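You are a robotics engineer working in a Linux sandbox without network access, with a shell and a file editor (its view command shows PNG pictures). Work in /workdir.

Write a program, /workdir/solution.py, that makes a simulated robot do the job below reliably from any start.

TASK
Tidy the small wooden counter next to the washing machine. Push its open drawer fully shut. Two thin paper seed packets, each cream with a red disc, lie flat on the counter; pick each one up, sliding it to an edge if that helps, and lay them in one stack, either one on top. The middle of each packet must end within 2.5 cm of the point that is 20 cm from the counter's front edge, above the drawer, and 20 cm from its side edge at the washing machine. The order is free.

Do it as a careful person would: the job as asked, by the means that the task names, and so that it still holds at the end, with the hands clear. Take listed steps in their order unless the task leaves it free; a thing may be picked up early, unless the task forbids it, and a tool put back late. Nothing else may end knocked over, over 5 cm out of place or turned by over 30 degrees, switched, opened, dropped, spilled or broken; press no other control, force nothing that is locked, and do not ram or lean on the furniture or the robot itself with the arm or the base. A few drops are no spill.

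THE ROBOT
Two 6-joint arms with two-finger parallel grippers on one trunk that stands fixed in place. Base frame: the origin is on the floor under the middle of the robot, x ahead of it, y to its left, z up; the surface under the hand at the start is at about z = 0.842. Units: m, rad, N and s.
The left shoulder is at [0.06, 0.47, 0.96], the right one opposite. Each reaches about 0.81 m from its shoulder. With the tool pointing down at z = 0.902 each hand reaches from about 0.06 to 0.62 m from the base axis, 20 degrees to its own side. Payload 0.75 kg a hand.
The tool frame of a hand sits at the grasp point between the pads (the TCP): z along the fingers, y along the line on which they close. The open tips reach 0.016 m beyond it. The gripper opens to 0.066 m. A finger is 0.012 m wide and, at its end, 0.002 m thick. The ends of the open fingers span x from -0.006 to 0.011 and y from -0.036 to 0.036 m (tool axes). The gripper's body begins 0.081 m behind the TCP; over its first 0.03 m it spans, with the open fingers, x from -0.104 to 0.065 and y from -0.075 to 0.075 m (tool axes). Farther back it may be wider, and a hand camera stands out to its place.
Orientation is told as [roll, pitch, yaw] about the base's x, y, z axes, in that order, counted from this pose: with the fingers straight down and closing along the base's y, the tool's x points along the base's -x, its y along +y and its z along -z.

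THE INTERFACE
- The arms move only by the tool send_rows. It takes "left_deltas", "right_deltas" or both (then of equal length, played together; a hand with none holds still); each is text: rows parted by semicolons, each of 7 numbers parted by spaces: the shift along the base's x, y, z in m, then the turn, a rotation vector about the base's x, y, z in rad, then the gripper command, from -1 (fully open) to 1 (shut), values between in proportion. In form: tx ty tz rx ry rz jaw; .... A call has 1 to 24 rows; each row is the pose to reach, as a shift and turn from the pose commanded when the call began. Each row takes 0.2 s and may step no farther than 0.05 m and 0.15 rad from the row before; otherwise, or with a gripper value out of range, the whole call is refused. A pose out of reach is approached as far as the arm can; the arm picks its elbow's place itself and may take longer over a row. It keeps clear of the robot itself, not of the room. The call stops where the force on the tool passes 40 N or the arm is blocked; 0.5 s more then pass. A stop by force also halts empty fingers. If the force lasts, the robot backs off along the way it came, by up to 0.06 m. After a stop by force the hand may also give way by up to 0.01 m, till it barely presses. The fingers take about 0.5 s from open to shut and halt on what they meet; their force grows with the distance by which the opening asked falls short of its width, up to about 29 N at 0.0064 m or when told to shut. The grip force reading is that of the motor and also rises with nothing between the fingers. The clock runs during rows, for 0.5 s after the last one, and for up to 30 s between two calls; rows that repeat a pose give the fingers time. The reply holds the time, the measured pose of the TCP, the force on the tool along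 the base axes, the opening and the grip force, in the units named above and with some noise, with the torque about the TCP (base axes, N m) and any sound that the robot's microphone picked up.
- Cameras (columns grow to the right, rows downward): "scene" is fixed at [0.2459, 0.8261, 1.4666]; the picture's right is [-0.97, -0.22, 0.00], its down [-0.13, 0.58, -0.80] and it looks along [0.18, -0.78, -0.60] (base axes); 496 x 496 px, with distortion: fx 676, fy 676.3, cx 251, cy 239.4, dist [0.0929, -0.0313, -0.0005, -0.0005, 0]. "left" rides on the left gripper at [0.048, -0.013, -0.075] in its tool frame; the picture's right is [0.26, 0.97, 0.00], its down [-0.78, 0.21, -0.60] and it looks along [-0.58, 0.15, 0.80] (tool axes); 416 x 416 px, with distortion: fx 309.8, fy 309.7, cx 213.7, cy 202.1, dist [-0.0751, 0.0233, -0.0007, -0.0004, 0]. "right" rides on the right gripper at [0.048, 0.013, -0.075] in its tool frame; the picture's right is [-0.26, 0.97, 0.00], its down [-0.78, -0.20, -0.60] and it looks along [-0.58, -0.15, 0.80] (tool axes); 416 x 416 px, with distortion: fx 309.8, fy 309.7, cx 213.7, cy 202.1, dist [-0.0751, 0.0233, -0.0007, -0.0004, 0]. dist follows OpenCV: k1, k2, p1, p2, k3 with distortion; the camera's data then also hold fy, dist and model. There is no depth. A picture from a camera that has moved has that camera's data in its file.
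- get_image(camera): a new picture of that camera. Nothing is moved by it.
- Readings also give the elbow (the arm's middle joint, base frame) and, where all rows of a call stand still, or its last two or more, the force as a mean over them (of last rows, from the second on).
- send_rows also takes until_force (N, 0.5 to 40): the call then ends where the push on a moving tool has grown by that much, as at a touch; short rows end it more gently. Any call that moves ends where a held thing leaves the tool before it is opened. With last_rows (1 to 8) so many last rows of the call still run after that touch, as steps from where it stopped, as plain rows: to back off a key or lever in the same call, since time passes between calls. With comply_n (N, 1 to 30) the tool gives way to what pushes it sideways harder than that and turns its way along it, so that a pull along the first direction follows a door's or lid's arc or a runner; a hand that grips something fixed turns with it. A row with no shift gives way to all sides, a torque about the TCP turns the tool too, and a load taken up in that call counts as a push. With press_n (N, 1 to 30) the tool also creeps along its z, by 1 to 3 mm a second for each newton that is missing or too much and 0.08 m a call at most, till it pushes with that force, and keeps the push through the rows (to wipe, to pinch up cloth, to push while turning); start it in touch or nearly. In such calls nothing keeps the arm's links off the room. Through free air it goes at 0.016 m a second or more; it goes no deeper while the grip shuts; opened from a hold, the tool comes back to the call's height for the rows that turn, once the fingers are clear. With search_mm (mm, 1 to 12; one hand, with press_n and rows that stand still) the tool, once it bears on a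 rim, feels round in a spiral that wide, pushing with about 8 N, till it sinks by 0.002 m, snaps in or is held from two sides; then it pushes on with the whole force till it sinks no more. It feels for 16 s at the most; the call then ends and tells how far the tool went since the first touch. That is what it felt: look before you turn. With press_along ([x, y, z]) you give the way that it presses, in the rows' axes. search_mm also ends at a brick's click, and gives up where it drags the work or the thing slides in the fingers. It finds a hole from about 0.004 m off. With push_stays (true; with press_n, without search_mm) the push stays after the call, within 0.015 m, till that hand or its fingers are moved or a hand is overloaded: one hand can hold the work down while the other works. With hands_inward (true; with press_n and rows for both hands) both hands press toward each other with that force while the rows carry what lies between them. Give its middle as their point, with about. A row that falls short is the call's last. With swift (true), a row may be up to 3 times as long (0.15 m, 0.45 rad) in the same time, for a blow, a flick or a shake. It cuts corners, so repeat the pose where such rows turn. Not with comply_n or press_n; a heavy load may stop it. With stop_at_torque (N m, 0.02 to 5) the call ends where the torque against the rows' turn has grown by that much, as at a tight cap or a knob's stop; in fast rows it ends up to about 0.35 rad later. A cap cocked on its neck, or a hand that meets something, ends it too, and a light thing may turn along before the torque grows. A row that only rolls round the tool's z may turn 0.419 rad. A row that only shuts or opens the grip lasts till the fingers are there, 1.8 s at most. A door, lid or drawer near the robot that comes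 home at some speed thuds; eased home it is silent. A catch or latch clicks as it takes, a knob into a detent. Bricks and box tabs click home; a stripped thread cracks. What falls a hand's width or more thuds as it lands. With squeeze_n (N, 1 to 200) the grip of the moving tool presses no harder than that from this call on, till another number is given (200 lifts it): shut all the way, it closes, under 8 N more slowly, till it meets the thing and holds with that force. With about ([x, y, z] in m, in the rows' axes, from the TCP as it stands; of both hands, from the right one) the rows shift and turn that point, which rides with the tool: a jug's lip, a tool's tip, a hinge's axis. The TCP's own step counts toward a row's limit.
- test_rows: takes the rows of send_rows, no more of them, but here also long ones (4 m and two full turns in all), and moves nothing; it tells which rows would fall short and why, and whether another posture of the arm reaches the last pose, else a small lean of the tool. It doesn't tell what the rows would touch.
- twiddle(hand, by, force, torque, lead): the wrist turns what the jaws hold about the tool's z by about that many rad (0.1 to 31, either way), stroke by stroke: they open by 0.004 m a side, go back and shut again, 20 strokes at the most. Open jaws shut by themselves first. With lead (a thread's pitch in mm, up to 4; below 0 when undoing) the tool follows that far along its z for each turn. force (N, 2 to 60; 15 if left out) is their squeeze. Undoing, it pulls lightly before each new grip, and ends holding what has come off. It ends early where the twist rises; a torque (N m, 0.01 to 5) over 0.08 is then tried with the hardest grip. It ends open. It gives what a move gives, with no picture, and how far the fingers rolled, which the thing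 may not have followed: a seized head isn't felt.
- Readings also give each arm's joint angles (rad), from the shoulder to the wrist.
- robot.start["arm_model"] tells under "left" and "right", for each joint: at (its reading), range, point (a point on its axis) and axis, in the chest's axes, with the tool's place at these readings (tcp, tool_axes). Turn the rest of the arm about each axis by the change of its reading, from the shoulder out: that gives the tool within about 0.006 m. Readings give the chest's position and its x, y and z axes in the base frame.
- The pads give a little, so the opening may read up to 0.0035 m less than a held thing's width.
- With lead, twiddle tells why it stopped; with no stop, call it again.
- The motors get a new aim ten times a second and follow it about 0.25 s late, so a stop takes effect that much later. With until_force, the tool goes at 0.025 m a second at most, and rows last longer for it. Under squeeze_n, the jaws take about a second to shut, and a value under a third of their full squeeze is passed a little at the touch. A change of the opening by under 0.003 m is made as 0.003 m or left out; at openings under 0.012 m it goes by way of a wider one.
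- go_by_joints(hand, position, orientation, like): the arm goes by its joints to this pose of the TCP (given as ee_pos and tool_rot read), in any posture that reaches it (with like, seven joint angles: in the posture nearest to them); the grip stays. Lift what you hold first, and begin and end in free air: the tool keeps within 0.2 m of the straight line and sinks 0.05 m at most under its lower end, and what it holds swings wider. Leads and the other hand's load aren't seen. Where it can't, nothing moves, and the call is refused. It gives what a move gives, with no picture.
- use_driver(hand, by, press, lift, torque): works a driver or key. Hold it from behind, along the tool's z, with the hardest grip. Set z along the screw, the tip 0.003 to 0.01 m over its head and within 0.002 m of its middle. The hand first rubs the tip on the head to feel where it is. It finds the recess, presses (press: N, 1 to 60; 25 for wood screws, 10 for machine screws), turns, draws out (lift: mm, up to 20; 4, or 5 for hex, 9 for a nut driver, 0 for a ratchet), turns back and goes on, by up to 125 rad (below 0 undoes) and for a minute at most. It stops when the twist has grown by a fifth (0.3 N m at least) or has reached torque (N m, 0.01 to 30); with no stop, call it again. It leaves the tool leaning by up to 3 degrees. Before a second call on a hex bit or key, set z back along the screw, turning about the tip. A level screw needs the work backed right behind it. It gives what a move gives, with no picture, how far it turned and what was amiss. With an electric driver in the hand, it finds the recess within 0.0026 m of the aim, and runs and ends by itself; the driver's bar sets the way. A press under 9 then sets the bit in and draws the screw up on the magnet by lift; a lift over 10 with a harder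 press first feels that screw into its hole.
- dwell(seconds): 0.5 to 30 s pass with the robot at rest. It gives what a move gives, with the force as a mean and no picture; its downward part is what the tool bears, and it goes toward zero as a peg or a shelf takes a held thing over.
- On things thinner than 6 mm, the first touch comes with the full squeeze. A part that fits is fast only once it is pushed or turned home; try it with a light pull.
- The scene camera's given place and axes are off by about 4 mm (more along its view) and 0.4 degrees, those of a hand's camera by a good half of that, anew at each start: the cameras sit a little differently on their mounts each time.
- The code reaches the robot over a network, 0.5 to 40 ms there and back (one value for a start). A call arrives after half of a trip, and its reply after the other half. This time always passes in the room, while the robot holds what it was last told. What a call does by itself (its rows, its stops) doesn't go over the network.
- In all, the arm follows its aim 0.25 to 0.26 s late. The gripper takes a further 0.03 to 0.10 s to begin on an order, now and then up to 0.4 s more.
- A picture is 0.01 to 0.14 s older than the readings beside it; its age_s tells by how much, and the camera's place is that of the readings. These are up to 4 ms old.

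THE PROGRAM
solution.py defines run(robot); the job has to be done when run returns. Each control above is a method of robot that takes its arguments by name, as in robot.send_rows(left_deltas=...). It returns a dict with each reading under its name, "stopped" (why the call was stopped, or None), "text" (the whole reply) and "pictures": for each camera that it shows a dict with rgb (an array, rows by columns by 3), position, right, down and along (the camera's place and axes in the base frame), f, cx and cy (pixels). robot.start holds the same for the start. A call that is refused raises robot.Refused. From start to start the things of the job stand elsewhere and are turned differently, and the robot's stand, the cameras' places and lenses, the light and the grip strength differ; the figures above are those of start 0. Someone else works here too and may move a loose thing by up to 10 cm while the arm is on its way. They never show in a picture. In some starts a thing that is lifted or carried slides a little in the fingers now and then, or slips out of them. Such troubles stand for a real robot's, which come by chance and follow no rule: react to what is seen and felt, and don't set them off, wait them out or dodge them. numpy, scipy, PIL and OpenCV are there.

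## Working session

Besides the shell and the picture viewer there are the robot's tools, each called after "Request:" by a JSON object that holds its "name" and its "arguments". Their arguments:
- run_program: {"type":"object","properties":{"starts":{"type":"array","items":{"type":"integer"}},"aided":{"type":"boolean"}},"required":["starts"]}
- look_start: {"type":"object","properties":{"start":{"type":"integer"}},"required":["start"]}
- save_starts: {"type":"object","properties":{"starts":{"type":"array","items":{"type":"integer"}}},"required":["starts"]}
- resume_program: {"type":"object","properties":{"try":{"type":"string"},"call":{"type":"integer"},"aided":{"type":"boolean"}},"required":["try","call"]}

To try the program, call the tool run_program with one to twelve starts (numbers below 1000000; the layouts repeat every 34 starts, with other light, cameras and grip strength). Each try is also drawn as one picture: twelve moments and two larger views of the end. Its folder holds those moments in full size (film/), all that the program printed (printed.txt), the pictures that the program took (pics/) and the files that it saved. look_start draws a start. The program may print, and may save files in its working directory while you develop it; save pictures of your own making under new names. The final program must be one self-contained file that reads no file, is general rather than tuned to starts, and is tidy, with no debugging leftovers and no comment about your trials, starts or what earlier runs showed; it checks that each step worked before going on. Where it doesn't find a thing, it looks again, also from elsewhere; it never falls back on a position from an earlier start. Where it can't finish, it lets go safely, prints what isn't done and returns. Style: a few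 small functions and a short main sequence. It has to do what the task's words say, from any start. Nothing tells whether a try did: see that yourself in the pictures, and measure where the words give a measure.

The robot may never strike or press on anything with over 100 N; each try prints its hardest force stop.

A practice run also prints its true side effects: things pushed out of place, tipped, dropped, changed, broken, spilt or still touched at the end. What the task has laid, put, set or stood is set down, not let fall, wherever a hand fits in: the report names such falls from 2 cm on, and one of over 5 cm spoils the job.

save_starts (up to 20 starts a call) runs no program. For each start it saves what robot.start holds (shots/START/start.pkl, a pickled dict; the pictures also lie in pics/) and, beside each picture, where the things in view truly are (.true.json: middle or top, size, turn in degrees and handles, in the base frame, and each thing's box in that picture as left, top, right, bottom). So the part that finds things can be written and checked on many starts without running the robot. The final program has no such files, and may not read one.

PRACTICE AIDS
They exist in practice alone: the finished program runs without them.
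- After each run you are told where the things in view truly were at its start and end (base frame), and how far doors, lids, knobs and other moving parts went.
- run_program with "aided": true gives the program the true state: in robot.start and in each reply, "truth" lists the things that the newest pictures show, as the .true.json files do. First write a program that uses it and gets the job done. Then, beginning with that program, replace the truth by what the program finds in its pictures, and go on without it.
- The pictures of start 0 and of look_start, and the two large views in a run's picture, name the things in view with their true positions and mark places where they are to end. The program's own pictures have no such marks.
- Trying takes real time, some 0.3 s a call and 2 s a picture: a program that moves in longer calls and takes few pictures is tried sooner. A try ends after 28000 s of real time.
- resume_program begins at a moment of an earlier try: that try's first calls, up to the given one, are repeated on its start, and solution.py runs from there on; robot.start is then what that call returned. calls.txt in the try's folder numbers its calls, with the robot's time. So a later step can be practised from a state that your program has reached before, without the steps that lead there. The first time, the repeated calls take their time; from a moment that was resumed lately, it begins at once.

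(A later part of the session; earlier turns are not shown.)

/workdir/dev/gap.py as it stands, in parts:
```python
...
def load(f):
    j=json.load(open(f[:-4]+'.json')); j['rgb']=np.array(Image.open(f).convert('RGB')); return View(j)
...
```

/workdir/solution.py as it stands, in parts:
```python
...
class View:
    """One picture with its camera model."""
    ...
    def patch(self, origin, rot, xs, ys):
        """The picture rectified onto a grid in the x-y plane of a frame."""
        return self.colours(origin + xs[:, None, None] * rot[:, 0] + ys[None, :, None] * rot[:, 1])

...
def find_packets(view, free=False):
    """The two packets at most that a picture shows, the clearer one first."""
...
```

Request:
{"name": "run_program", "arguments": {"starts": [102000,136037,170074,204111,238148,272185,306222,340259,374296,408333,442370,476407]}}

```text
start 102000: the program ran to its end; ended at 150 s after 75 calls; force stops 1, the hardest at 47 N; side effects: none; picture: runs/023_start102000/film.png
truly, at the start (base frame, m): soap cupboard drawer middle [0.47, 0.03, 0.735], slid to 0.12 (shut 0.0, open 0.336); seed packet middle [0.53, 0.28, 0.856], its own corners [[0.575, 0.249, 0.855], [0.575, 0.309, 0.855], [0.486, 0.311, 0.855], [0.485, 0.251, 0.855]], 100% lying open; folding top top [0.65, 0.03, 0.855], turned -90.0 degrees; seed packet middle [0.52, 0.04, 0.856], its own corners [[0.563, 0.008, 0.855], [0.567, 0.067, 0.855], [0.477, 0.073, 0.855], [0.473, 0.013, 0.855]], 100% lying open; laundry soap bar middle [0.37, -0.105, 0.724], turned -86.0 degrees; laundry soap bar middle [0.371, -0.009, 0.724], turned -94.0 degrees; laundry soap bar middle [0.371, 0.281, 0.724], turned -88.0 degrees; laundry soap bar middle [0.369, 0.087,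 0.724], turned -86.0 degrees; laundry soap bar middle [0.371, 0.183, 0.724], turned -87.0 degrees; washing machine start button middle [0.334, 0.445, 0.76], slid to -0.0 (shut 0.0, open 0.002); second peg jaw middle [0.657, -0.168, 0.869], turned to -0.0 degrees (shut 0.0, open 9.0); wooden clothes peg middle [0.657, -0.166, 0.862], turned -110.0 degrees; third peg jaw middle [0.689, -0.147, 0.869], turned to -0.0 degrees (shut 0.0, open 9.0); blue clothes peg middle [0.689, -0.149, 0.862], turned 79.0 degrees; seventh peg jaw middle [0.696, -0.2, 0.869], turned to -0.0 degrees (shut 0.0, open 9.0); wooden clothes peg middle [0.695, -0.202, 0.862], turned 57.0 degrees
truly, at the end (base frame, m): soap cupboard drawer middle [0.59, 0.03, 0.735], slid to -0.0 (shut 0.0, open 0.336); seed packet middle [0.621, 0.177, 0.856], its own corners [[0.662, 0.142, 0.855], [0.669, 0.202, 0.855], [0.58, 0.212, 0.855], [0.573, 0.153, 0.855]], 100% lying open; folding top top [0.65, 0.03, 0.855], turned -90.0 degrees; seed packet middle [0.616, 0.178, 0.856], its own corners [[0.66, 0.147, 0.856], [0.662, 0.207, 0.855], [0.572, 0.21, 0.855], [0.571, 0.15, 0.855]], 100% lying open; second peg jaw middle [0.657, -0.168, 0.869], turned to -0.0 degrees (shut 0.0, open 9.0); wooden clothes peg middle [0.657, -0.166, 0.862], turned -110.0 degrees
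truly, parts that move: soap cupboard drawer slides from 0 (shut) to 336 (open) mm: 120 at the start, -0 to 120 on the way, -0 at the end; washing machine start button slides from 0 (shut) to 2 (open) mm: -0 at the start, -0 to -0 on the way, -0 at the end; second peg jaw turns from 0 (shut) to 9 (open) degrees: -0 at the start, -0 to -0 on the way, -0 at the end; third peg jaw turns from 0 (shut) to 9 (open) degrees: -0 at the start, -0 to -0 on the way, -0 at the end; seventh peg jaw turns from 0 (shut) to 9 (open) degrees: -0 at the start, -0 to -0 on the way, -0 at the end; soap cupboard left door turns from 0 (shut) to 92 (open) degrees: 0 at the start, 0 to 0 on the way, 0 at the end; sixth peg jaw turns from 0 (shut) to 9 (open) degrees: -0 at the start, -0 to -0 on the way, -0 at the end; ninth peg jaw turns from 0 (shut) to 9 (open) degrees: -0 at the start, -0 to -0 on the way, -0 at the end
Done: the drawer is shut and the seed packets lie stacked at the goal.

start 136037: the program ran to its end; ended at 156 s after 82 calls; force stops 1, the hardest at 42 N; side effects: none; picture: runs/023_start136037/film.png
truly, at the start (base frame, m): soap cupboard drawer middle [0.47, -0.02, 0.735], slid to 0.12 (shut 0.0, open 0.336); seed packet middle [0.53, 0.23, 0.856], its own corners [[0.575, 0.199, 0.855], [0.575, 0.259, 0.855], [0.486, 0.261, 0.855], [0.485, 0.201, 0.855]], 100% lying open; folding top top [0.65, -0.02, 0.855], turned -90.0 degrees; seed packet middle [0.52, -0.01, 0.856], its own corners [[0.563, -0.042, 0.855], [0.567, 0.017, 0.855], [0.477, 0.023, 0.855], [0.473, -0.037, 0.855]], 100% lying open; laundry soap bar middle [0.371, 0.231, 0.724], turned -88.0 degrees; laundry soap bar middle [0.371, 0.133, 0.724], turned -87.0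 degrees; laundry soap bar middle [0.37, -0.155, 0.724], turned -86.0 degrees; laundry soap bar middle [0.371, -0.059, 0.724], turned -94.0 degrees; washing machine start button middle [0.334, 0.395, 0.76], slid to -0.0 (shut 0.0, open 0.002); laundry soap bar middle [0.369, 0.037, 0.724], turned -86.0 degrees; second peg jaw middle [0.667, -0.218, 0.869], turned to -0.0 degrees (shut 0.0, open 9.0); wooden clothes peg middle [0.667, -0.216, 0.862], turned -110.0 degrees; third peg jaw middle [0.699, -0.197, 0.869], turned to -0.0 degrees (shut 0.0, open 9.0); blue clothes peg middle [0.699, -0.199, 0.862], turned 79.0 degrees; seventh peg jaw middle [0.706, -0.25, 0.869], turned to -0.0 degrees (shut 0.0, open 9.0); wooden clothes peg middle [0.705, -0.252, 0.862], turned 57.0 degrees
truly, at the end (base frame, m): soap cupboard drawer middle [0.59, -0.02, 0.735], slid to 0.0 (shut 0.0, open 0.336); seed packet middle [0.623, 0.12, 0.856], its own corners [[0.666, 0.087, 0.855], [0.67, 0.147, 0.855], [0.581, 0.153, 0.855], [0.577, 0.093, 0.855]], 100% lying open; folding top top [0.65, -0.02, 0.855], turned -90.0 degrees; seed packet middle [0.623, 0.128, 0.856], its own corners [[0.667, 0.096, 0.856], [0.668, 0.156, 0.855], [0.579, 0.159, 0.855], [0.577, 0.099, 0.856]], 100% lying open; second peg jaw middle [0.667, -0.218, 0.869], turned to -0.0 degrees (shut 0.0, open 9.0)
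truly, parts that move: soap cupboard drawer slides from 0 (shut) to 336 (open) mm: 120 at the start, -0 to 120 on the way, 0 at the end; washing machine start button slides from 0 (shut) to 2 (open) mm: -0 at the start, -0 to -0 on the way, -0 at the end; second peg jaw turns from 0 (shut) to 9 (open) degrees: -0 at the start, -0 to -0 on the way, -0 at the end; third peg jaw turns from 0 (shut) to 9 (open) degrees: -0 at the start, -0 to -0 on the way, -0 at the end; seventh peg jaw turns from 0 (shut) to 9 (open) degrees: -0 at the start, -0 to -0 on the way, -0 at the end; sixth peg jaw turns from 0 (shut) to 9 (open) degrees: -0 at the start, -0 to -0 on the way, -0 at the end; ninth peg jaw turns from 0 (shut) to 9 (open) degrees: -0 at the start, -0 to -0 on the way, -0 at the end
Done: the drawer is shut and the seed packets lie stacked at the goal.

start 170074: the program ran to its end; ended at 151 s after 75 calls; force stops 1, the hardest at 44 N; side effects: none; picture: runs/023_start170074/film.png
truly, at the start (base frame, m): soap cupboard drawer middle [0.52, -0.02, 0.735], slid to 0.12 (shut 0.0, open 0.336); seed packet middle [0.58, 0.23, 0.856], its own corners [[0.625, 0.199, 0.855], [0.626, 0.259, 0.855], [0.536, 0.261, 0.855], [0.535, 0.201, 0.855]], 100% lying open; folding top top [0.7, -0.02, 0.855], turned -90.0 degrees; seed packet middle [0.57, -0.01, 0.856], its own corners [[0.613, -0.042, 0.855], [0.617, 0.017, 0.855], [0.527, 0.022, 0.855], [0.523, -0.037, 0.855]], 100% lying open; second peg jaw middle [0.487, -0.218, 0.869], turned to -0.0 degrees (shut 0.0, open 9.0); wooden clothes peg middle [0.487, -0.216, 0.862], turned -110.0 degrees; laundry soap bar middle [0.421, 0.231, 0.724], turned -88.0 degrees; washing machine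 start button middle [0.384, 0.395, 0.76], slid to -0.0 (shut 0.0, open 0.002); third peg jaw middle [0.519, -0.197, 0.869], turned to -0.0 degrees (shut 0.0, open 9.0); blue clothes peg middle [0.519, -0.199, 0.862], turned 79.0 degrees; laundry soap bar middle [0.421, 0.133, 0.724], turned -88.0 degrees; seventh peg jaw middle [0.526, -0.25, 0.869], turned to -0.0 degrees (shut 0.0, open 9.0); wooden clothes peg middle [0.525, -0.252, 0.862], turned 57.0 degrees; sixth peg jaw middle [0.561, -0.21, 0.869], turned to -0.0 degrees (shut 0.0, open 9.0); red clothes peg middle [0.561, -0.213, 0.862], turned 104.0 degrees; laundry soap bar middle [0.42, -0.155, 0.724], turned -86.0 degrees
truly, at the end (base frame, m): soap cupboard drawer middle [0.64, -0.02, 0.735], slid to -0.0 (shut 0.0, open 0.336); seed packet middle [0.677, 0.122, 0.856], its own corners [[0.722, 0.092, 0.855], [0.722, 0.152, 0.855], [0.632, 0.152, 0.855], [0.632, 0.092, 0.856]], 100% lying open; folding top top [0.7, -0.02, 0.855], turned -90.0 degrees; seed packet middle [0.667, 0.119, 0.856], its own corners [[0.712, 0.089, 0.855], [0.712, 0.149, 0.856], [0.622, 0.149, 0.855], [0.622, 0.089, 0.856]], 100% lying open; second peg jaw middle [0.487, -0.218, 0.869], turned to -0.0 degrees (shut 0.0, open 9.0); wooden clothes peg middle [0.487, -0.216, 0.862], turned -110.0 degrees; third peg jaw middle [0.519, -0.197, 0.869], turned to -0.0 degrees (shut 0.0, open 9.0); blue clothes peg middle [0.519, -0.199, 0.862], turned 79.0 degrees; seventh peg jaw middle [0.526, -0.25, 0.869], turned to -0.0 degrees (shut 0.0, open 9.0); wooden clothes peg middle [0.525, -0.252, 0.862], turned 57.0 degrees; washing machine start button middle [0.384, 0.395, 0.76], slid to -0.0 (shut 0.0, open 0.002); sixth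 peg jaw middle [0.561, -0.21, 0.869], turned to -0.0 degrees (shut 0.0, open 9.0); red clothes peg middle [0.561, -0.213, 0.862], turned 104.0 degrees; peg basket middle [0.566, -0.23, 0.88], turned -87.0 degrees; fifth peg jaw middle [0.566, -0.271, 0.869], turned to -0.0 degrees (shut 0.0, open 9.0); yellow clothes peg middle [0.568, -0.272, 0.862], turned 164.0 degrees
truly, parts that move: soap cupboard drawer slides from 0 (shut) to 336 (open) mm: 120 at the start, -0 to 120 on the way, -0 at the end; second peg jaw turns from 0 (shut) to 9 (open) degrees: -0 at the start, -0 to -0 on the way, -0 at the end; washing machine start button slides from 0 (shut) to 2 (open) mm: -0 at the start, -0 to -0 on the way, -0 at the end; third peg jaw turns from 0 (shut) to 9 (open) degrees: -0 at the start, -0 to -0 on the way, -0 at the end; seventh peg jaw turns from 0 (shut) to 9 (open) degrees: -0 at the start, -0 to -0 on the way, -0 at the end; sixth peg jaw turns from 0 (shut) to 9 (open) degrees: -0 at the start, -0 to -0 on the way, -0 at the end; fifth peg jaw turns from 0 (shut) to 9 (open) degrees: -0 at the start, -0 to -0 on the way, -0 at the end; fourth peg jaw turns from 0 (shut) to 9 (open) degrees: -0 at the start, -0 to -0 on the way, -0 at the end
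Done: the drawer is shut and the seed packets lie stacked at the goal.

start 204111: the program ran to its end; ended at 150 s after 75 calls; force stops 1, the hardest at 40 N; side effects: none; picture: runs/023_start204111/film.png
truly, at the start (base frame, m): soap cupboard drawer middle [0.47, -0.02, 0.735], slid to 0.12 (shut 0.0, open 0.336); seed packet middle [0.53, 0.23, 0.856], its own corners [[0.575, 0.199, 0.855], [0.575, 0.259, 0.855], [0.486, 0.261, 0.855], [0.485, 0.201, 0.855]], 100% lying open; folding top top [0.65, -0.02, 0.855], turned -90.0 degrees; seed packet middle [0.52, -0.01, 0.856], its own corners [[0.563, -0.042, 0.855], [0.567, 0.017, 0.855], [0.477, 0.023, 0.855], [0.473, -0.037, 0.855]], 100% lying open; laundry soap bar middle [0.371, 0.133, 0.724], turned -87.0 degrees; second peg jaw middle [0.551, -0.253, 0.869], turned to -0.0 degrees (shut 0.0, open 9.0); wooden clothes peg middle [0.551, -0.251, 0.862], turned -110.0 degrees; laundry soap bar middle [0.369, 0.037, 0.724], turned -86.0 degrees; third peg jaw middle [0.583, -0.232, 0.869], turned to -0.0 degrees (shut 0.0, open 9.0); laundry soap bar middle [0.371, 0.231, 0.724], turned -88.0 degrees; laundry soap bar middle [0.37, -0.155, 0.724], turned -86.0 degrees; laundry soap bar middle [0.371, -0.059, 0.724], turned -94.0 degrees; blue clothes peg middle [0.583, -0.234, 0.862], turned 79.0 degrees; seventh peg jaw middle [0.59, -0.285, 0.869], turned to -0.0 degrees (shut 0.0, open 9.0); wooden clothes peg middle [0.589, -0.287, 0.862], turned 57.0 degrees; sixth peg jaw middle [0.625, -0.245, 0.869], turned to -0.0 degrees (shut 0.0, open 9.0)
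truly, at the end (base frame, m): soap cupboard drawer middle [0.59, -0.02, 0.735], slid to -0.0 (shut 0.0, open 0.336); seed packet middle [0.621, 0.123, 0.856], its own corners [[0.664, 0.091, 0.855], [0.667, 0.151, 0.855], [0.577, 0.154, 0.855], [0.575, 0.094, 0.855]], 100% lying open; folding top top [0.65, -0.02, 0.855], turned -90.0 degrees; seed packet middle [0.619, 0.123, 0.856], its own corners [[0.663, 0.092, 0.856], [0.665, 0.152, 0.855], [0.575, 0.154, 0.855], [0.573, 0.094, 0.855]], 100% lying open; second peg jaw middle [0.551, -0.253, 0.869], turned to -0.0 degrees (shut 0.0, open 9.0); wooden clothes peg middle [0.551, -0.251, 0.862], turned -110.0 degrees; third peg jaw middle [0.583, -0.232, 0.869], turned to -0.0 degrees (shut 0.0, open 9.0); blue clothes peg middle [0.583, -0.234, 0.862], turned 79.0 degrees; seventh peg jaw middle [0.59, -0.285, 0.869], turned to -0.0 degrees (shut 0.0, open 9.0); wooden clothes peg middle [0.589, -0.287, 0.862], turned 57.0 degrees; sixth peg jaw middle [0.625, -0.245, 0.869], turned to -0.0 degrees (shut 0.0, open 9.0); red clothes peg middle [0.625, -0.247, 0.862], turned 104.0 degrees; peg basket middle [0.63, -0.265, 0.88], turned -87.0 degrees; fifth peg jaw middle [0.63, -0.306, 0.869], turned to -0.0 degrees (shut 0.0, open 9.0); ninth peg jaw middle [0.642, -0.242, 0.869], turned to -0.0 degrees (shut 0.0, open 9.0); yellow clothes peg middle [0.632, -0.307, 0.862], turned 164.0 degrees
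truly, parts that move: soap cupboard drawer slides from 0 (shut) to 336 (open) mm: 120 at the start, -0 to 120 on the way, -0 at the end; second peg jaw turns from 0 (shut) to 9 (open) degrees: -0 at the start, -0 to -0 on the way, -0 at the end; third peg jaw turns from 0 (shut) to 9 (open) degrees: -0 at the start, -0 to -0 on the way, -0 at the end; seventh peg jaw turns from 0 (shut) to 9 (open) degrees: -0 at the start, -0 to -0 on the way, -0 at the end; sixth peg jaw turns from 0 (shut) to 9 (open) degrees: -0 at the start, -0 to -0 on the way, -0 at the end; washing machine start button slides from 0 (shut) to 2 (open) mm: -0 at the start, -0 to -0 on the way, -0 at the end; ninth peg jaw turns from 0 (shut) to 9 (open) degrees: -0 at the start, -0 to -0 on the way, -0 at the end; fifth peg jaw turns from 0 (shut) to 9 (open) degrees: -0 at the start, -0 to -0 on the way, -0 at the end
Done: the drawer is shut and the seed packets lie stacked at the goal.

start 238148: the program ran to its end; ended at 158 s after 83 calls; force stops 1, the hardest at 40 N; side effects: none; picture: runs/023_start238148/film.png
truly, at the start (base frame, m): soap cupboard drawer middle [0.47, -0.02, 0.735], slid to 0.12 (shut 0.0, open 0.336); seed packet middle [0.53, 0.23, 0.856], its own corners [[0.575, 0.199, 0.855], [0.576, 0.259, 0.855], [0.486, 0.261, 0.855], [0.485, 0.201, 0.855]], 100% lying open; folding top top [0.65, -0.02, 0.855], turned -90.0 degrees; seed packet middle [0.52, -0.01, 0.856], its own corners [[0.563, -0.042, 0.855], [0.567, 0.017, 0.855], [0.477, 0.022, 0.855], [0.473, -0.037, 0.855]], 100% lying open; laundry soap bar middle [0.37, -0.155, 0.724], turned -86.0 degrees; laundry soap bar middle [0.371, -0.059, 0.724], turned -94.0 degrees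; laundry soap bar middle [0.369, 0.037, 0.724], turned -86.0 degrees; laundry soap bar middle [0.371, 0.133, 0.724], turned -88.0 degrees; laundry soap bar middle [0.371, 0.231, 0.724], turned -88.0 degrees; second peg jaw middle [0.707, -0.218, 0.869], turned to -0.0 degrees (shut 0.0, open 9.0); wooden clothes peg middle [0.707, -0.216, 0.862], turned -110.0 degrees; washing machine start button middle [0.334, 0.395, 0.76], slid to -0.0 (shut 0.0, open 0.002); third peg jaw middle [0.739, -0.197, 0.869], turned to -0.0 degrees (shut 0.0, open 9.0)
truly, at the end (base frame, m): soap cupboard drawer middle [0.59, -0.02, 0.735], slid to -0.0 (shut 0.0, open 0.336); seed packet middle [0.621, 0.122, 0.856], its own corners [[0.669, 0.097, 0.855], [0.663, 0.157, 0.855], [0.573, 0.147, 0.855], [0.58, 0.087, 0.855]], 100% lying open; folding top top [0.65, -0.02, 0.855], turned -90.0 degrees; seed packet middle [0.616, 0.125, 0.856], its own corners [[0.661, 0.096, 0.855], [0.66, 0.156, 0.855], [0.57, 0.154, 0.855], [0.571, 0.095, 0.857]], 100% lying open
truly, parts that move: soap cupboard drawer slides from 0 (shut) to 336 (open) mm: 120 at the start, -0 to 120 on the way, -0 at the end; second peg jaw turns from 0 (shut) to 9 (open) degrees: -0 at the start, -0 to -0 on the way, -0 at the end; washing machine start button slides from 0 (shut) to 2 (open) mm: -0 at the start, -0 to -0 on the way, -0 at the end; third peg jaw turns from 0 (shut) to 9 (open) degrees: -0 at the start, -0 to -0 on the way, -0 at the end; soap cupboard left door turns from 0 (shut) to 92 (open) degrees: 0 at the start, 0 to 0 on the way, 0 at the end; sixth peg jaw turns from 0 (shut) to 9 (open) degrees: -0 at the start, -0 to -0 on the way, -0 at the end; ninth peg jaw turns from 0 (shut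) to 9 (open) degrees: -0 at the start, -0 to -0 on the way, -0 at the end; seventh peg jaw turns from 0 (shut) to 9 (open) degrees: -0 at the start, -0 to -0 on the way, -0 at the end
Done: the drawer is shut and the seed packets lie stacked at the goal.

start 272185: the program ran to its end; ended at 151 s after 77 calls; force stops 1, the hardest at 45 N; side effects: none; picture: runs/023_start272185/film.png
truly, at the start (base frame, m): soap cupboard drawer middle [0.52, -0.02, 0.735], slid to 0.12 (shut 0.0, open 0.336); seed packet middle [0.58, 0.23, 0.856], its own corners [[0.625, 0.199, 0.855], [0.626, 0.259, 0.855], [0.536, 0.261, 0.855], [0.535, 0.201, 0.855]], 100% lying open; folding top top [0.7, -0.02, 0.855], turned -90.0 degrees; seed packet middle [0.57, -0.01, 0.856], its own corners [[0.613, -0.042, 0.855], [0.617, 0.017, 0.855], [0.527, 0.022, 0.855], [0.523, -0.037, 0.855]], 100% lying open; second peg jaw middle [0.49, -0.218, 0.869], turned to -0.0 degrees (shut 0.0, open 9.0); wooden clothes peg middle [0.49, -0.216, 0.862], turned -110.0 degrees; third peg jaw middle [0.522, -0.197, 0.869], turned to -0.0 degrees (shut 0.0, open 9.0); blue clothes peg middle [0.522, -0.199, 0.862], turned 79.0 degrees; seventh peg jaw middle [0.529, -0.25, 0.869], turned to -0.0 degrees (shut 0.0, open 9.0); wooden clothes peg middle [0.528, -0.252, 0.862], turned 57.0 degrees; sixth peg jaw middle [0.564, -0.21, 0.869], turned to -0.0 degrees (shut 0.0, open 9.0); red clothes peg middle [0.564, -0.213, 0.862], turned 104.0 degrees; peg basket middle [0.569, -0.23, 0.88], turned -87.0 degrees; ninth peg jaw middle [0.581, -0.207, 0.869], turned to -0.0 degrees (shut 0.0, open 9.0); wooden clothes peg middle [0.581, -0.205, 0.862], turned -77.0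 degrees; fifth peg jaw middle [0.569, -0.271, 0.869], turned to -0.0 degrees (shut 0.0, open 9.0)
truly, at the end (base frame, m): soap cupboard drawer middle [0.64, -0.02, 0.735], slid to -0.0 (shut 0.0, open 0.336); seed packet middle [0.665, 0.128, 0.856], its own corners [[0.709, 0.096, 0.855], [0.711, 0.156, 0.855], [0.621, 0.16, 0.855], [0.619, 0.1, 0.855]], 100% lying open; folding top top [0.7, -0.02, 0.855], turned -90.0 degrees; seed packet middle [0.661, 0.128, 0.856], its own corners [[0.706, 0.097, 0.856], [0.706, 0.157, 0.856], [0.616, 0.158, 0.855], [0.616, 0.098, 0.855]], 100% lying open; second peg jaw middle [0.49, -0.218, 0.869], turned to -0.0 degrees (shut 0.0, open 9.0); wooden clothes peg middle [0.49, -0.216, 0.862], turned -110.0 degrees; third peg jaw middle [0.522, -0.197, 0.869], turned to -0.0 degrees (shut 0.0, open 9.0); blue clothes peg middle [0.522, -0.199, 0.862], turned 79.0 degrees; seventh peg jaw middle [0.529, -0.25, 0.869], turned to -0.0 degrees (shut 0.0, open 9.0); wooden clothes peg middle [0.528, -0.252, 0.862], turned 57.0 degrees; sixth peg jaw middle [0.564, -0.21, 0.869], turned to -0.0 degrees (shut 0.0, open 9.0); red clothes peg middle [0.564, -0.213, 0.862], turned 104.0 degrees; peg basket middle [0.569, -0.23, 0.88], turned -87.0 degrees; fifth peg jaw middle [0.569, -0.271, 0.869], turned to -0.0 degrees (shut 0.0, open 9.0); yellow clothes peg middle [0.571, -0.272, 0.862], turned 164.0 degrees; ninth peg jaw middle [0.581, -0.207, 0.869], turned to -0.0 degrees (shut 0.0, open 9.0)
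truly, parts that move: soap cupboard drawer slides from 0 (shut) to 336 (open) mm: 120 at the start, -0 to 120 on the way, -0 at the end; second peg jaw turns from 0 (shut) to 9 (open) degrees: -0 at the start, -0 to -0 on the way, -0 at the end; third peg jaw turns from 0 (shut) to 9 (open) degrees: -0 at the start, -0 to -0 on the way, -0 at the end; seventh peg jaw turns from 0 (shut) to 9 (open) degrees: -0 at the start, -0 to -0 on the way, -0 at the end; sixth peg jaw turns from 0 (shut) to 9 (open) degrees: -0 at the start, -0 to -0 on the way, -0 at the end; ninth peg jaw turns from 0 (shut) to 9 (open) degrees: -0 at the start, -0 to -0 on the way, -0 at the end; fifth peg jaw turns from 0 (shut) to 9 (open) degrees: -0 at the start, -0 to -0 on the way, -0 at the end; washing machine start button slides from 0 (shut) to 2 (open) mm: -0 at the start, -0 to -0 on the way, -0 at the end
Done: the drawer is shut and the seed packets lie stacked at the goal.

start 306222: the program ran to its end; ended at 157 s after 83 calls; force stops 1, the hardest at 47 N; side effects: none; picture: runs/023_start306222/film.png
truly, at the start (base frame, m): soap cupboard drawer middle [0.52, 0.03, 0.735], slid to 0.12 (shut 0.0, open 0.336); seed packet middle [0.58, 0.28, 0.856], its own corners [[0.625, 0.249, 0.855], [0.625, 0.309, 0.855], [0.536, 0.311, 0.855], [0.535, 0.251, 0.855]], 100% lying open; folding top top [0.7, 0.03, 0.855], turned -90.0 degrees; seed packet middle [0.57, 0.04, 0.856], its own corners [[0.613, 0.008, 0.855], [0.617, 0.067, 0.855], [0.527, 0.073, 0.855], [0.523, 0.013, 0.855]], 100% lying open; laundry soap bar middle [0.421, 0.183, 0.724], turned -87.0 degrees; laundry soap bar middle [0.421, 0.281, 0.724], turned -88.0 degrees;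 laundry soap bar middle [0.419, 0.087, 0.724], turned -86.0 degrees; second peg jaw middle [0.521, -0.168, 0.869], turned to -0.0 degrees (shut 0.0, open 9.0); wooden clothes peg middle [0.521, -0.166, 0.862], turned -110.0 degrees; third peg jaw middle [0.553, -0.147, 0.869], turned to -0.0 degrees (shut 0.0, open 9.0); blue clothes peg middle [0.553, -0.149, 0.862], turned 79.0 degrees; laundry soap bar middle [0.421, -0.009, 0.724], turned -94.0 degrees; washing machine start button middle [0.384, 0.445, 0.76], slid to -0.0 (shut 0.0, open 0.002); seventh peg jaw middle [0.56, -0.2, 0.869], turned to -0.0 degrees (shut 0.0, open 9.0); wooden clothes peg middle [0.559, -0.202, 0.862], turned 57.0 degrees; laundry soap bar middle [0.42, -0.105, 0.724], turned -86.0 degrees
truly, at the end (base frame, m): soap cupboard drawer middle [0.64, 0.03, 0.735], slid to -0.0 (shut 0.0, open 0.336); seed packet middle [0.672, 0.172, 0.856], its own corners [[0.717, 0.141, 0.855], [0.718, 0.201, 0.855], [0.628, 0.203, 0.855], [0.627, 0.143, 0.855]], 100% lying open; folding top top [0.7, 0.03, 0.855], turned -90.0 degrees; seed packet middle [0.667, 0.17, 0.856], its own corners [[0.711, 0.139, 0.855], [0.712, 0.199, 0.856], [0.622, 0.201, 0.855], [0.621, 0.141, 0.855]], 100% lying open; second peg jaw middle [0.521, -0.168, 0.869], turned to -0.0 degrees (shut 0.0, open 9.0); third peg jaw middle [0.553, -0.147, 0.869], turned to -0.0 degrees (shut 0.0, open 9.0); seventh peg jaw middle [0.56, -0.2, 0.869], turned to -0.0 degrees (shut 0.0, open 9.0); blue clothes peg middle [0.553, -0.149, 0.862], turned 79.0 degrees; sixth peg jaw middle [0.595, -0.16, 0.869], turned to -0.0 degrees (shut 0.0, open 9.0); red clothes peg middle [0.595, -0.162, 0.862], turned 104.0 degrees; fifth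 peg jaw middle [0.6, -0.221, 0.869], turned to -0.0 degrees (shut 0.0, open 9.0); peg basket middle [0.6, -0.18, 0.88], turned -87.0 degrees; yellow clothes peg middle [0.602, -0.222, 0.862], turned 164.0 degrees; ninth peg jaw middle [0.612, -0.157, 0.869], turned to -0.0 degrees (shut 0.0, open 9.0); wooden clothes peg middle [0.612, -0.155, 0.862], turned -77.0 degrees; first peg jaw middle [0.645, -0.197, 0.869], turned to -0.0 degrees (shut 0.0, open 9.0)
truly, parts that move: soap cupboard drawer slides from 0 (shut) to 336 (open) mm: 120 at the start, -0 to 120 on the way, -0 at the end; second peg jaw turns from 0 (shut) to 9 (open) degrees: -0 at the start, -0 to -0 on the way, -0 at the end; third peg jaw turns from 0 (shut) to 9 (open) degrees: -0 at the start, -0 to -0 on the way, -0 at the end; washing machine start button slides from 0 (shut) to 2 (open) mm: -0 at the start, -0 to -0 on the way, -0 at the end; seventh peg jaw turns from 0 (shut) to 9 (open) degrees: -0 at the start, -0 to -0 on the way, -0 at the end; sixth peg jaw turns from 0 (shut) to 9 (open) degrees: -0 at the start, -0 to -0 on the way, -0 at the end; fifth peg jaw turns from 0 (shut) to 9 (open) degrees: -0 at the start, -0 to -0 on the way, -0 at the end; ninth peg jaw turns from 0 (shut) to 9 (open) degrees: -0 at the start, -0 to -0 on the way, -0 at the end
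Done: the drawer is shut and the seed packets lie stacked at the goal.

start 340259: the program ran to its end; ended at 155 s after 81 calls; force stops 1, the hardest at 40 N; side effects: none; picture: runs/023_start340259/film.png
truly, at the start (base frame, m): soap cupboard drawer middle [0.47, 0.03, 0.735], slid to 0.12 (shut 0.0, open 0.336); seed packet middle [0.53, 0.28, 0.856], its own corners [[0.575, 0.249, 0.855], [0.576, 0.309, 0.855], [0.486, 0.311, 0.855], [0.485, 0.251, 0.855]], 100% lying open; folding top top [0.65, 0.03, 0.855], turned -90.0 degrees; seed packet middle [0.52, 0.04, 0.856], its own corners [[0.563, 0.008, 0.855], [0.567, 0.067, 0.855], [0.477, 0.072, 0.855], [0.473, 0.013, 0.855]], 100% lying open; second peg jaw middle [0.551, -0.125, 0.869], turned to -0.0 degrees (shut 0.0, open 9.0); wooden clothes peg middle [0.551, -0.123, 0.862], turned -110.0 degrees; third peg jaw middle [0.583, -0.104, 0.869], turned to -0.0 degrees (shut 0.0, open 9.0); blue clothes peg middle [0.583, -0.106, 0.862], turned 79.0 degrees; laundry soap bar middle [0.371, -0.009, 0.724], turned -94.0 degrees; laundry soap bar middle [0.37, -0.105, 0.724], turned -86.0 degrees; seventh peg jaw middle [0.59, -0.157, 0.869], turned to -0.0 degrees (shut 0.0, open 9.0); wooden clothes peg middle [0.589, -0.159, 0.862], turned 57.0 degrees; laundry soap bar middle [0.371, 0.281, 0.724], turned -88.0 degrees; sixth peg jaw middle [0.625, -0.117, 0.869], turned to -0.0 degrees (shut 0.0, open 9.0); red clothes peg middle [0.625, -0.12, 0.862], turned 104.0 degrees; laundry soap bar middle [0.369, 0.087, 0.724], turned -86.0 degrees
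truly, at the end (base frame, m): soap cupboard drawer middle [0.59, 0.03, 0.735], slid to -0.0 (shut 0.0, open 0.336); seed packet middle [0.619, 0.167, 0.856], its own corners [[0.664, 0.137, 0.855], [0.664, 0.197, 0.855], [0.574, 0.196, 0.855], [0.574, 0.136, 0.855]], 100% lying open; folding top top [0.65, 0.03, 0.855], turned -90.0 degrees; seed packet middle [0.622, 0.164, 0.856], its own corners [[0.666, 0.134, 0.855], [0.667, 0.194, 0.855], [0.577, 0.195, 0.856], [0.576, 0.135, 0.855]], 100% lying open; second peg jaw middle [0.551, -0.125, 0.869], turned to -0.0 degrees (shut 0.0, open 9.0); seventh peg jaw middle [0.59, -0.157, 0.869], turned to -0.0 degrees (shut 0.0, open 9.0); wooden clothes peg middle [0.589, -0.159, 0.862], turned 57.0 degrees; third peg jaw middle [0.583, -0.104, 0.869], turned to -0.0 degrees (shut 0.0, open 9.0); fifth peg jaw middle [0.63, -0.178, 0.869], turned to -0.0 degrees (shut 0.0, open 9.0); yellow clothes peg middle [0.632, -0.179, 0.862], turned 164.0 degrees; sixth peg jaw middle [0.625, -0.117, 0.869], turned to -0.0 degrees (shut 0.0, open 9.0); peg basket middle [0.63, -0.137, 0.88], turned -87.0 degrees; red clothes peg middle [0.625, -0.12, 0.862], turned 104.0 degrees; ninth peg jaw middle [0.642, -0.114, 0.869], turned to -0.0 degrees (shut 0.0, open 9.0); wooden clothes peg middle [0.642, -0.112, 0.862], turned -77.0 degrees
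truly, parts that move: soap cupboard drawer slides from 0 (shut) to 336 (open) mm: 120 at the start, -0 to 120 on the way, -0 at the end; second peg jaw turns from 0 (shut) to 9 (open) degrees: -0 at the start, -0 to -0 on the way, -0 at the end; third peg jaw turns from 0 (shut) to 9 (open) degrees: -0 at the start, -0 to -0 on the way, -0 at the end; seventh peg jaw turns from 0 (shut) to 9 (open) degrees: -0 at the start, -0 to -0 on the way, -0 at the end; sixth peg jaw turns from 0 (shut) to 9 (open) degrees: -0 at the start, -0 to -0 on the way, -0 at the end; washing machine start button slides from 0 (shut) to 2 (open) mm: -0 at the start, -0 to -0 on the way, -0 at the end; fifth peg jaw turns from 0 (shut) to 9 (open) degrees: -0 at the start, -0 to -0 on the way, -0 at the end; ninth peg jaw turns from 0 (shut) to 9 (open) degrees: -0 at the start, -0 to -0 on the way, -0 at the end
Done: the drawer is shut and the seed packets lie stacked at the goal.

start 374296: the program ran to its end; ended at 148 s after 75 calls; force stops 1, the hardest at 40 N; side effects: none; picture: runs/023_start374296/film.png
truly, at the start (base frame, m): soap cupboard drawer middle [0.47, 0.03, 0.735], slid to 0.12 (shut 0.0, open 0.336); seed packet middle [0.53, 0.28, 0.856], its own corners [[0.575, 0.249, 0.855], [0.576, 0.309, 0.855], [0.486, 0.311, 0.855], [0.485, 0.251, 0.855]], 100% lying open; folding top top [0.65, 0.03, 0.855], turned -90.0 degrees; seed packet middle [0.52, 0.04, 0.856], its own corners [[0.563, 0.008, 0.855], [0.567, 0.067, 0.855], [0.477, 0.072, 0.855], [0.473, 0.013, 0.855]], 100% lying open; laundry soap bar middle [0.37, -0.105, 0.724], turned -86.0 degrees; laundry soap bar middle [0.371, -0.009, 0.724], turned -94.0 degrees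; laundry soap bar middle [0.369, 0.087, 0.724], turned -86.0 degrees; second peg jaw middle [0.613, -0.168, 0.869], turned to -0.0 degrees (shut 0.0, open 9.0); third peg jaw middle [0.645, -0.147, 0.869], turned to -0.0 degrees (shut 0.0, open 9.0); blue clothes peg middle [0.645, -0.149, 0.862], turned 79.0 degrees; seventh peg jaw middle [0.652, -0.2, 0.869], turned to -0.0 degrees (shut 0.0, open 9.0); wooden clothes peg middle [0.651, -0.202, 0.862], turned 57.0 degrees; laundry soap bar middle [0.371, 0.183, 0.724], turned -88.0 degrees; sixth peg jaw middle [0.687, -0.16, 0.869], turned to -0.0 degrees (shut 0.0, open 9.0); red clothes peg middle [0.687, -0.163, 0.862], turned 104.0 degrees; peg basket middle [0.692, -0.18, 0.88], turned -87.0 degrees
truly, at the end (base frame, m): soap cupboard drawer middle [0.59, 0.03, 0.735], slid to -0.0 (shut 0.0, open 0.336); seed packet middle [0.625, 0.173, 0.856], its own corners [[0.671, 0.145, 0.855], [0.668, 0.205, 0.855], [0.578, 0.201, 0.855], [0.581, 0.141, 0.855]], 100% lying open; folding top top [0.65, 0.03, 0.855], turned -90.0 degrees; seed packet middle [0.62, 0.175, 0.856], its own corners [[0.664, 0.144, 0.855], [0.665, 0.204, 0.856], [0.575, 0.205, 0.855], [0.574, 0.145, 0.855]], 100% lying open; second peg jaw middle [0.613, -0.168, 0.869], turned to -0.0 degrees (shut 0.0, open 9.0); third peg jaw middle [0.645, -0.147, 0.869], turned to -0.0 degrees (shut 0.0, open 9.0); blue clothes peg middle [0.645, -0.149, 0.862], turned 79.0 degrees; seventh peg jaw middle [0.652, -0.2, 0.869], turned to -0.0 degrees (shut 0.0, open 9.0); wooden clothes peg middle [0.651, -0.202, 0.862], turned 57.0 degrees
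truly, parts that move: soap cupboard drawer slides from 0 (shut) to 336 (open) mm: 120 at the start, 0 to 120 on the way, -0 at the end; second peg jaw turns from 0 (shut) to 9 (open) degrees: -0 at the start, -0 to -0 on the way, -0 at the end; third peg jaw turns from 0 (shut) to 9 (open) degrees: -0 at the start, -0 to -0 on the way, -0 at the end; seventh peg jaw turns from 0 (shut) to 9 (open) degrees: -0 at the start, -0 to -0 on the way, -0 at the end; sixth peg jaw turns from 0 (shut) to 9 (open) degrees: -0 at the start, -0 to -0 on the way, -0 at the end; washing machine start button slides from 0 (shut) to 2 (open) mm: -0 at the start, -0 to -0 on the way, -0 at the end; washing machine power button slides from 0 (shut) to 2 (open) mm: -0 at the start, -0 to -0 on the way, -0 at the end; soap cupboard left door turns from 0 (shut) to 92 (open) degrees: 0 at the start, 0 to 0 on the way, 0 at the end
Done: the drawer is shut and the seed packets lie stacked at the goal.

start 408333: the program ran to its end; ended at 149 s after 76 calls; force stops 1, the hardest at 40 N; side effects: none; picture: runs/023_start408333/film.png
truly, at the start (base frame, m): soap cupboard drawer middle [0.47, 0.03, 0.735], slid to 0.12 (shut 0.0, open 0.336); seed packet middle [0.53, 0.28, 0.856], its own corners [[0.575, 0.249, 0.855], [0.576, 0.309, 0.855], [0.486, 0.311, 0.855], [0.485, 0.251, 0.855]], 100% lying open; folding top top [0.65, 0.03, 0.855], turned -90.0 degrees; seed packet middle [0.52, 0.04, 0.856], its own corners [[0.563, 0.008, 0.855], [0.567, 0.067, 0.855], [0.477, 0.072, 0.855], [0.473, 0.013, 0.855]], 100% lying open; laundry soap bar middle [0.37, -0.105, 0.724], turned -86.0 degrees; laundry soap bar middle [0.371, -0.009, 0.724], turned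 -94.0 degrees; laundry soap bar middle [0.371, 0.281, 0.724], turned -88.0 degrees; washing machine start button middle [0.334, 0.445, 0.76], slid to -0.0 (shut 0.0, open 0.002); laundry soap bar middle [0.371, 0.183, 0.724], turned -88.0 degrees; second peg jaw middle [0.588, -0.168, 0.869], turned to -0.0 degrees (shut 0.0, open 9.0); laundry soap bar middle [0.369, 0.087, 0.724], turned -86.0 degrees; third peg jaw middle [0.62, -0.147, 0.869], turned to -0.0 degrees (shut 0.0, open 9.0); blue clothes peg middle [0.62, -0.149, 0.862], turned 79.0 degrees; seventh peg jaw middle [0.627, -0.2, 0.869], turned to -0.0 degrees (shut 0.0, open 9.0); wooden clothes peg middle [0.626, -0.202, 0.862], turned 57.0 degrees; sixth peg jaw middle [0.662, -0.16, 0.869], turned to -0.0 degrees (shut 0.0, open 9.0)
truly, at the end (base frame, m): soap cupboard drawer middle [0.59, 0.03, 0.735], slid to 0.0 (shut 0.0, open 0.336); seed packet middle [0.622, 0.175, 0.856], its own corners [[0.668, 0.146, 0.855], [0.667, 0.206, 0.855], [0.577, 0.204, 0.855], [0.578, 0.144, 0.855]], 100% lying open; folding top top [0.65, 0.03, 0.855], turned -90.0 degrees; seed packet middle [0.617, 0.176, 0.856], its own corners [[0.662, 0.146, 0.855], [0.662, 0.206, 0.856], [0.572, 0.206, 0.855], [0.572, 0.146, 0.855]], 100% lying open; second peg jaw middle [0.588, -0.168, 0.869], turned to -0.0 degrees (shut 0.0, open 9.0); third peg jaw middle [0.62, -0.147, 0.869], turned to -0.0 degrees (shut 0.0, open 9.0); blue clothes peg middle [0.62, -0.149, 0.862], turned 79.0 degrees; seventh peg jaw middle [0.627, -0.2, 0.869], turned to -0.0 degrees (shut 0.0, open 9.0); wooden clothes peg middle [0.626, -0.202, 0.862], turned 57.0 degrees; sixth peg jaw middle [0.662, -0.16, 0.869], turned to -0.0 degrees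 (shut 0.0, open 9.0); red clothes peg middle [0.662, -0.163, 0.862], turned 104.0 degrees; peg basket middle [0.667, -0.18, 0.88], turned -87.0 degrees; fifth peg jaw middle [0.667, -0.221, 0.869], turned to -0.0 degrees (shut 0.0, open 9.0)
truly, parts that move: soap cupboard drawer slides from 0 (shut) to 336 (open) mm: 120 at the start, -0 to 120 on the way, 0 at the end; washing machine start button slides from 0 (shut) to 2 (open) mm: -0 at the start, -0 to -0 on the way, -0 at the end; second peg jaw turns from 0 (shut) to 9 (open) degrees: -0 at the start, -0 to -0 on the way, -0 at the end; third peg jaw turns from 0 (shut) to 9 (open) degrees: -0 at the start, -0 to -0 on the way, -0 at the end; seventh peg jaw turns from 0 (shut) to 9 (open) degrees: -0 at the start, -0 to -0 on the way, -0 at the end; sixth peg jaw turns from 0 (shut) to 9 (open) degrees: -0 at the start, -0 to -0 on the way, -0 at the end; soap cupboard left door turns from 0 (shut) to 92 (open) degrees: 0 at the start, 0 to 0 on the way, 0 at the end; ninth peg jaw turns from 0 (shut) to 9 (open) degrees: -0 at the start, -0 to -0 on the way, -0 at the end
Done: the drawer is shut and the seed packets lie stacked at the goal.

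start 442370: the program ran to its end; ended at 162 s after 85 calls; force stops 1, the hardest at 40 N; side effects: none; picture: runs/023_start442370/film.png
truly, at the start (base frame, m): soap cupboard drawer middle [0.52, -0.02, 0.735], slid to 0.12 (shut 0.0, open 0.336); seed packet middle [0.58, 0.23, 0.856], its own corners [[0.625, 0.199, 0.855], [0.626, 0.259, 0.855], [0.536, 0.261, 0.855], [0.535, 0.201, 0.855]], 100% lying open; folding top top [0.7, -0.02, 0.855], turned -90.0 degrees; seed packet middle [0.57, -0.01, 0.856], its own corners [[0.613, -0.042, 0.855], [0.617, 0.017, 0.855], [0.527, 0.022, 0.855], [0.523, -0.037, 0.855]], 100% lying open; laundry soap bar middle [0.421, 0.231, 0.724], turned -88.0 degrees; laundry soap bar middle [0.421, 0.133, 0.724], turned -88.0 degrees; washing machine start button middle [0.384, 0.395, 0.76], slid to -0.0 (shut 0.0, open 0.002); second peg jaw middle [0.537, -0.218, 0.869], turned to -0.0 degrees (shut 0.0, open 9.0); wooden clothes peg middle [0.537, -0.216, 0.862], turned -110.0 degrees; laundry soap bar middle [0.419, 0.037, 0.724], turned -86.0 degrees; third peg jaw middle [0.569, -0.197, 0.869], turned to -0.0 degrees (shut 0.0, open 9.0); laundry soap bar middle [0.421, -0.059, 0.724], turned -94.0 degrees; blue clothes peg middle [0.569, -0.199, 0.862], turned 79.0 degrees; laundry soap bar middle [0.42, -0.155, 0.724], turned -86.0 degrees; seventh peg jaw middle [0.576, -0.25, 0.869], turned to -0.0 degrees (shut 0.0, open 9.0); wooden clothes peg middle [0.575, -0.252, 0.862], turned 57.0 degrees
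truly, at the end (base frame, m): soap cupboard drawer middle [0.64, -0.02, 0.735], slid to -0.0 (shut 0.0, open 0.336); seed packet middle [0.661, 0.116, 0.856], its own corners [[0.706, 0.085, 0.855], [0.707, 0.145, 0.855], [0.617, 0.147, 0.855], [0.616, 0.087, 0.855]], 100% lying open; folding top top [0.7, -0.02, 0.855], turned -90.0 degrees; seed packet middle [0.667, 0.105, 0.856], its own corners [[0.711, 0.074, 0.855], [0.713, 0.134, 0.855], [0.623, 0.137, 0.856], [0.621, 0.077, 0.855]], 100% lying open; second peg jaw middle [0.537, -0.218, 0.869], turned to -0.0 degrees (shut 0.0, open 9.0); wooden clothes peg middle [0.537, -0.216, 0.862], turned -110.0 degrees; washing machine start button middle [0.384, 0.395, 0.76], slid to -0.0 (shut 0.0, open 0.002); third peg jaw middle [0.569, -0.197, 0.869], turned to -0.0 degrees (shut 0.0, open 9.0); blue clothes peg middle [0.569, -0.199, 0.862], turned 79.0 degrees; seventh peg jaw middle [0.576, -0.25, 0.869], turned to -0.0 degrees (shut 0.0, open 9.0); wooden clothes peg middle [0.575, -0.252, 0.862], turned 57.0 degrees; sixth peg jaw middle [0.611, -0.21, 0.869], turned to -0.0 degrees (shut 0.0, open 9.0); red clothes peg middle [0.611, -0.213, 0.862], turned 104.0 degrees; peg basket middle [0.616, -0.23, 0.88], turned -87.0 degrees; fifth peg jaw middle [0.616, -0.271, 0.869], turned to -0.0 degrees (shut 0.0, open 9.0); yellow clothes peg middle [0.618, -0.272, 0.862], turned 164.0 degrees
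truly, parts that move: soap cupboard drawer slides from 0 (shut) to 336 (open) mm: 120 at the start, -0 to 120 on the way, -0 at the end; washing machine start button slides from 0 (shut) to 2 (open) mm: -0 at the start, -0 to -0 on the way, -0 at the end; second peg jaw turns from 0 (shut) to 9 (open) degrees: -0 at the start, -0 to -0 on the way, -0 at the end; third peg jaw turns from 0 (shut) to 9 (open) degrees: -0 at the start, -0 to -0 on the way, -0 at the end; seventh peg jaw turns from 0 (shut) to 9 (open) degrees: -0 at the start, -0 to -0 on the way, -0 at the end; sixth peg jaw turns from 0 (shut) to 9 (open) degrees: -0 at the start, -0 to -0 on the way, -0 at the end; fifth peg jaw turns from 0 (shut) to 9 (open) degrees: -0 at the start, -0 to -0 on the way, -0 at the end; fourth peg jaw turns from 0 (shut) to 9 (open) degrees: -0 at the start, -0 to -0 on the way, -0 at the end
Done: the drawer is shut and the seed packets lie stacked at the goal.

start 476407: the program ran to its end; ended at 154 s after 81 calls; force stops 1, the hardest at 42 N; side effects: none; picture: runs/023_start476407/film.png
truly, at the start (base frame, m): soap cupboard drawer middle [0.47, 0.03, 0.735], slid to 0.12 (shut 0.0, open 0.336); seed packet middle [0.53, 0.28, 0.856], its own corners [[0.575, 0.249, 0.855], [0.576, 0.309, 0.855], [0.486, 0.311, 0.855], [0.485, 0.251, 0.855]], 100% lying open; folding top top [0.65, 0.03, 0.855], turned -90.0 degrees; seed packet middle [0.52, 0.04, 0.856], its own corners [[0.563, 0.008, 0.855], [0.567, 0.067, 0.855], [0.477, 0.072, 0.855], [0.473, 0.013, 0.855]], 100% lying open; second peg jaw middle [0.509, -0.168, 0.869], turned to -0.0 degrees (shut 0.0, open 9.0); wooden clothes peg middle [0.509, -0.166, 0.862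], turned -110.0 degrees; third peg jaw middle [0.541, -0.147, 0.869], turned to -0.0 degrees (shut 0.0, open 9.0); blue clothes peg middle [0.541, -0.149, 0.862], turned 79.0 degrees; laundry soap bar middle [0.37, -0.105, 0.724], turned -86.0 degrees; seventh peg jaw middle [0.548, -0.2, 0.869], turned to -0.0 degrees (shut 0.0, open 9.0); wooden clothes peg middle [0.547, -0.202, 0.862], turned 57.0 degrees; laundry soap bar middle [0.371, -0.009, 0.724], turned -94.0 degrees; sixth peg jaw middle [0.583, -0.16, 0.869], turned to -0.0 degrees (shut 0.0, open 9.0); red clothes peg middle [0.583, -0.163, 0.862], turned 104.0 degrees; peg basket middle [0.588, -0.18, 0.88], turned -87.0 degrees; ninth peg jaw middle [0.6, -0.157, 0.869], turned to -0.0 degrees (shut 0.0, open 9.0)
truly, at the end (base frame, m): soap cupboard drawer middle [0.59, 0.03, 0.735], slid to -0.0 (shut 0.0, open 0.336); seed packet middle [0.62, 0.168, 0.856], its own corners [[0.665, 0.138, 0.855], [0.665, 0.198, 0.855], [0.575, 0.198, 0.855], [0.575, 0.138, 0.855]], 100% lying open; folding top top [0.65, 0.03, 0.855], turned -90.0 degrees; seed packet middle [0.621, 0.164, 0.856], its own corners [[0.666, 0.134, 0.855], [0.666, 0.194, 0.856], [0.576, 0.194, 0.856], [0.576, 0.134, 0.855]], 100% lying open; second peg jaw middle [0.509, -0.168, 0.869], turned to -0.0 degrees (shut 0.0, open 9.0); third peg jaw middle [0.541, -0.147, 0.869], turned to -0.0 degrees (shut 0.0, open 9.0); blue clothes peg middle [0.541, -0.149, 0.862], turned 79.0 degrees; seventh peg jaw middle [0.548, -0.2, 0.869], turned to -0.0 degrees (shut 0.0, open 9.0); sixth peg jaw middle [0.583, -0.16, 0.869], turned to -0.0 degrees (shut 0.0, open 9.0); red clothes peg middle [0.583, -0.163, 0.862], turned 104.0 degrees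; fifth peg jaw middle [0.588, -0.221, 0.869], turned to -0.0 degrees (shut 0.0, open 9.0); peg basket middle [0.588, -0.18, 0.88], turned -87.0 degrees; ninth peg jaw middle [0.6, -0.157, 0.869], turned to -0.0 degrees (shut 0.0, open 9.0); wooden clothes peg middle [0.6, -0.155, 0.862], turned -77.0 degrees; first peg jaw middle [0.633, -0.197, 0.869], turned to -0.0 degrees (shut 0.0, open 9.0); red clothes peg middle [0.634, -0.199, 0.862], turned 109.0 degrees
truly, parts that move: soap cupboard drawer slides from 0 (shut) to 336 (open) mm: 120 at the start, -0 to 120 on the way, -0 at the end; second peg jaw turns from 0 (shut) to 9 (open) degrees: -0 at the start, -0 to -0 on the way, -0 at the end; third peg jaw turns from 0 (shut) to 9 (open) degrees: -0 at the start, -0 to -0 on the way, -0 at the end; seventh peg jaw turns from 0 (shut) to 9 (open) degrees: -0 at the start, -0 to -0 on the way, -0 at the end; sixth peg jaw turns from 0 (shut) to 9 (open) degrees: -0 at the start, -0 to -0 on the way, -0 at the end; ninth peg jaw turns from 0 (shut) to 9 (open) degrees: -0 at the start, -0 to -0 on the way, -0 at the end; fifth peg jaw turns from 0 (shut) to 9 (open) degrees: -0 at the start, -0 to -0 on the way, -0 at the end; washing machine start button slides from 0 (shut) to 2 (open) mm: -0 at the start, -0 to -0 on the way, -0 at the end
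Done: the drawer is shut and the seed packets lie stacked at the goal.
```

```bash
cd /workdir && ls runs/023_start442370 runs/023_start442370/pics | head -50 | tr '\n' ' '; python3 - <<'E'
import glob,json,numpy as np,importlib.util
from PIL import Image
import solution as S
tiles=[]
for d in sorted(glob.glob('runs/023_start*')):
    p=sorted(glob.glob(d+'/pics/*_scene.png'))[-1]
    j=json.load(open(p[:-4]+'.json')); j['rgb']=np.array(Image.open(p).convert('RGB'))
    v=S.View(j); pk=S.find_packets(v)[0]
    g=np.linspace(0.07,-0.07,280)
    tiles.append(np.clip(v.patch(pk.pos,np.eye(3),g,g),0,255).astype(np.uint8))
Image.fromarray(np.vstack([np.hstack(tiles[i:i+4]) for i in (0,4,8)])).save('dev/tmp.png')
E
ls runs/022_start27/pics | tail -4
```

```text
runs/023_start442370: calls.txt film film.png pics printed.txt solution.py  runs/023_start442370/pics: 000_left.json 000_left.png 000_right.json 000_right.png 000_scene.json 000_scene.png 007_scene.json 007_scene.png 028_scene.json 028_scene.png 030_scene.json 030_scene.png 033_left.json 033_left.png 037_scene.json 037_scene.png 040_left.json 040_left.png 052_scene.json 052_scene.png 055_left.json 055_left.png 071_scene.json 071_scene.png 074_left.json 074_left.png 085_scene.json 085_scene.png 088_left.json 088_left.png 106_scene.json 106_scene.png 165_left.json
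165_left.png
178_scene.json
178_scene.png
```

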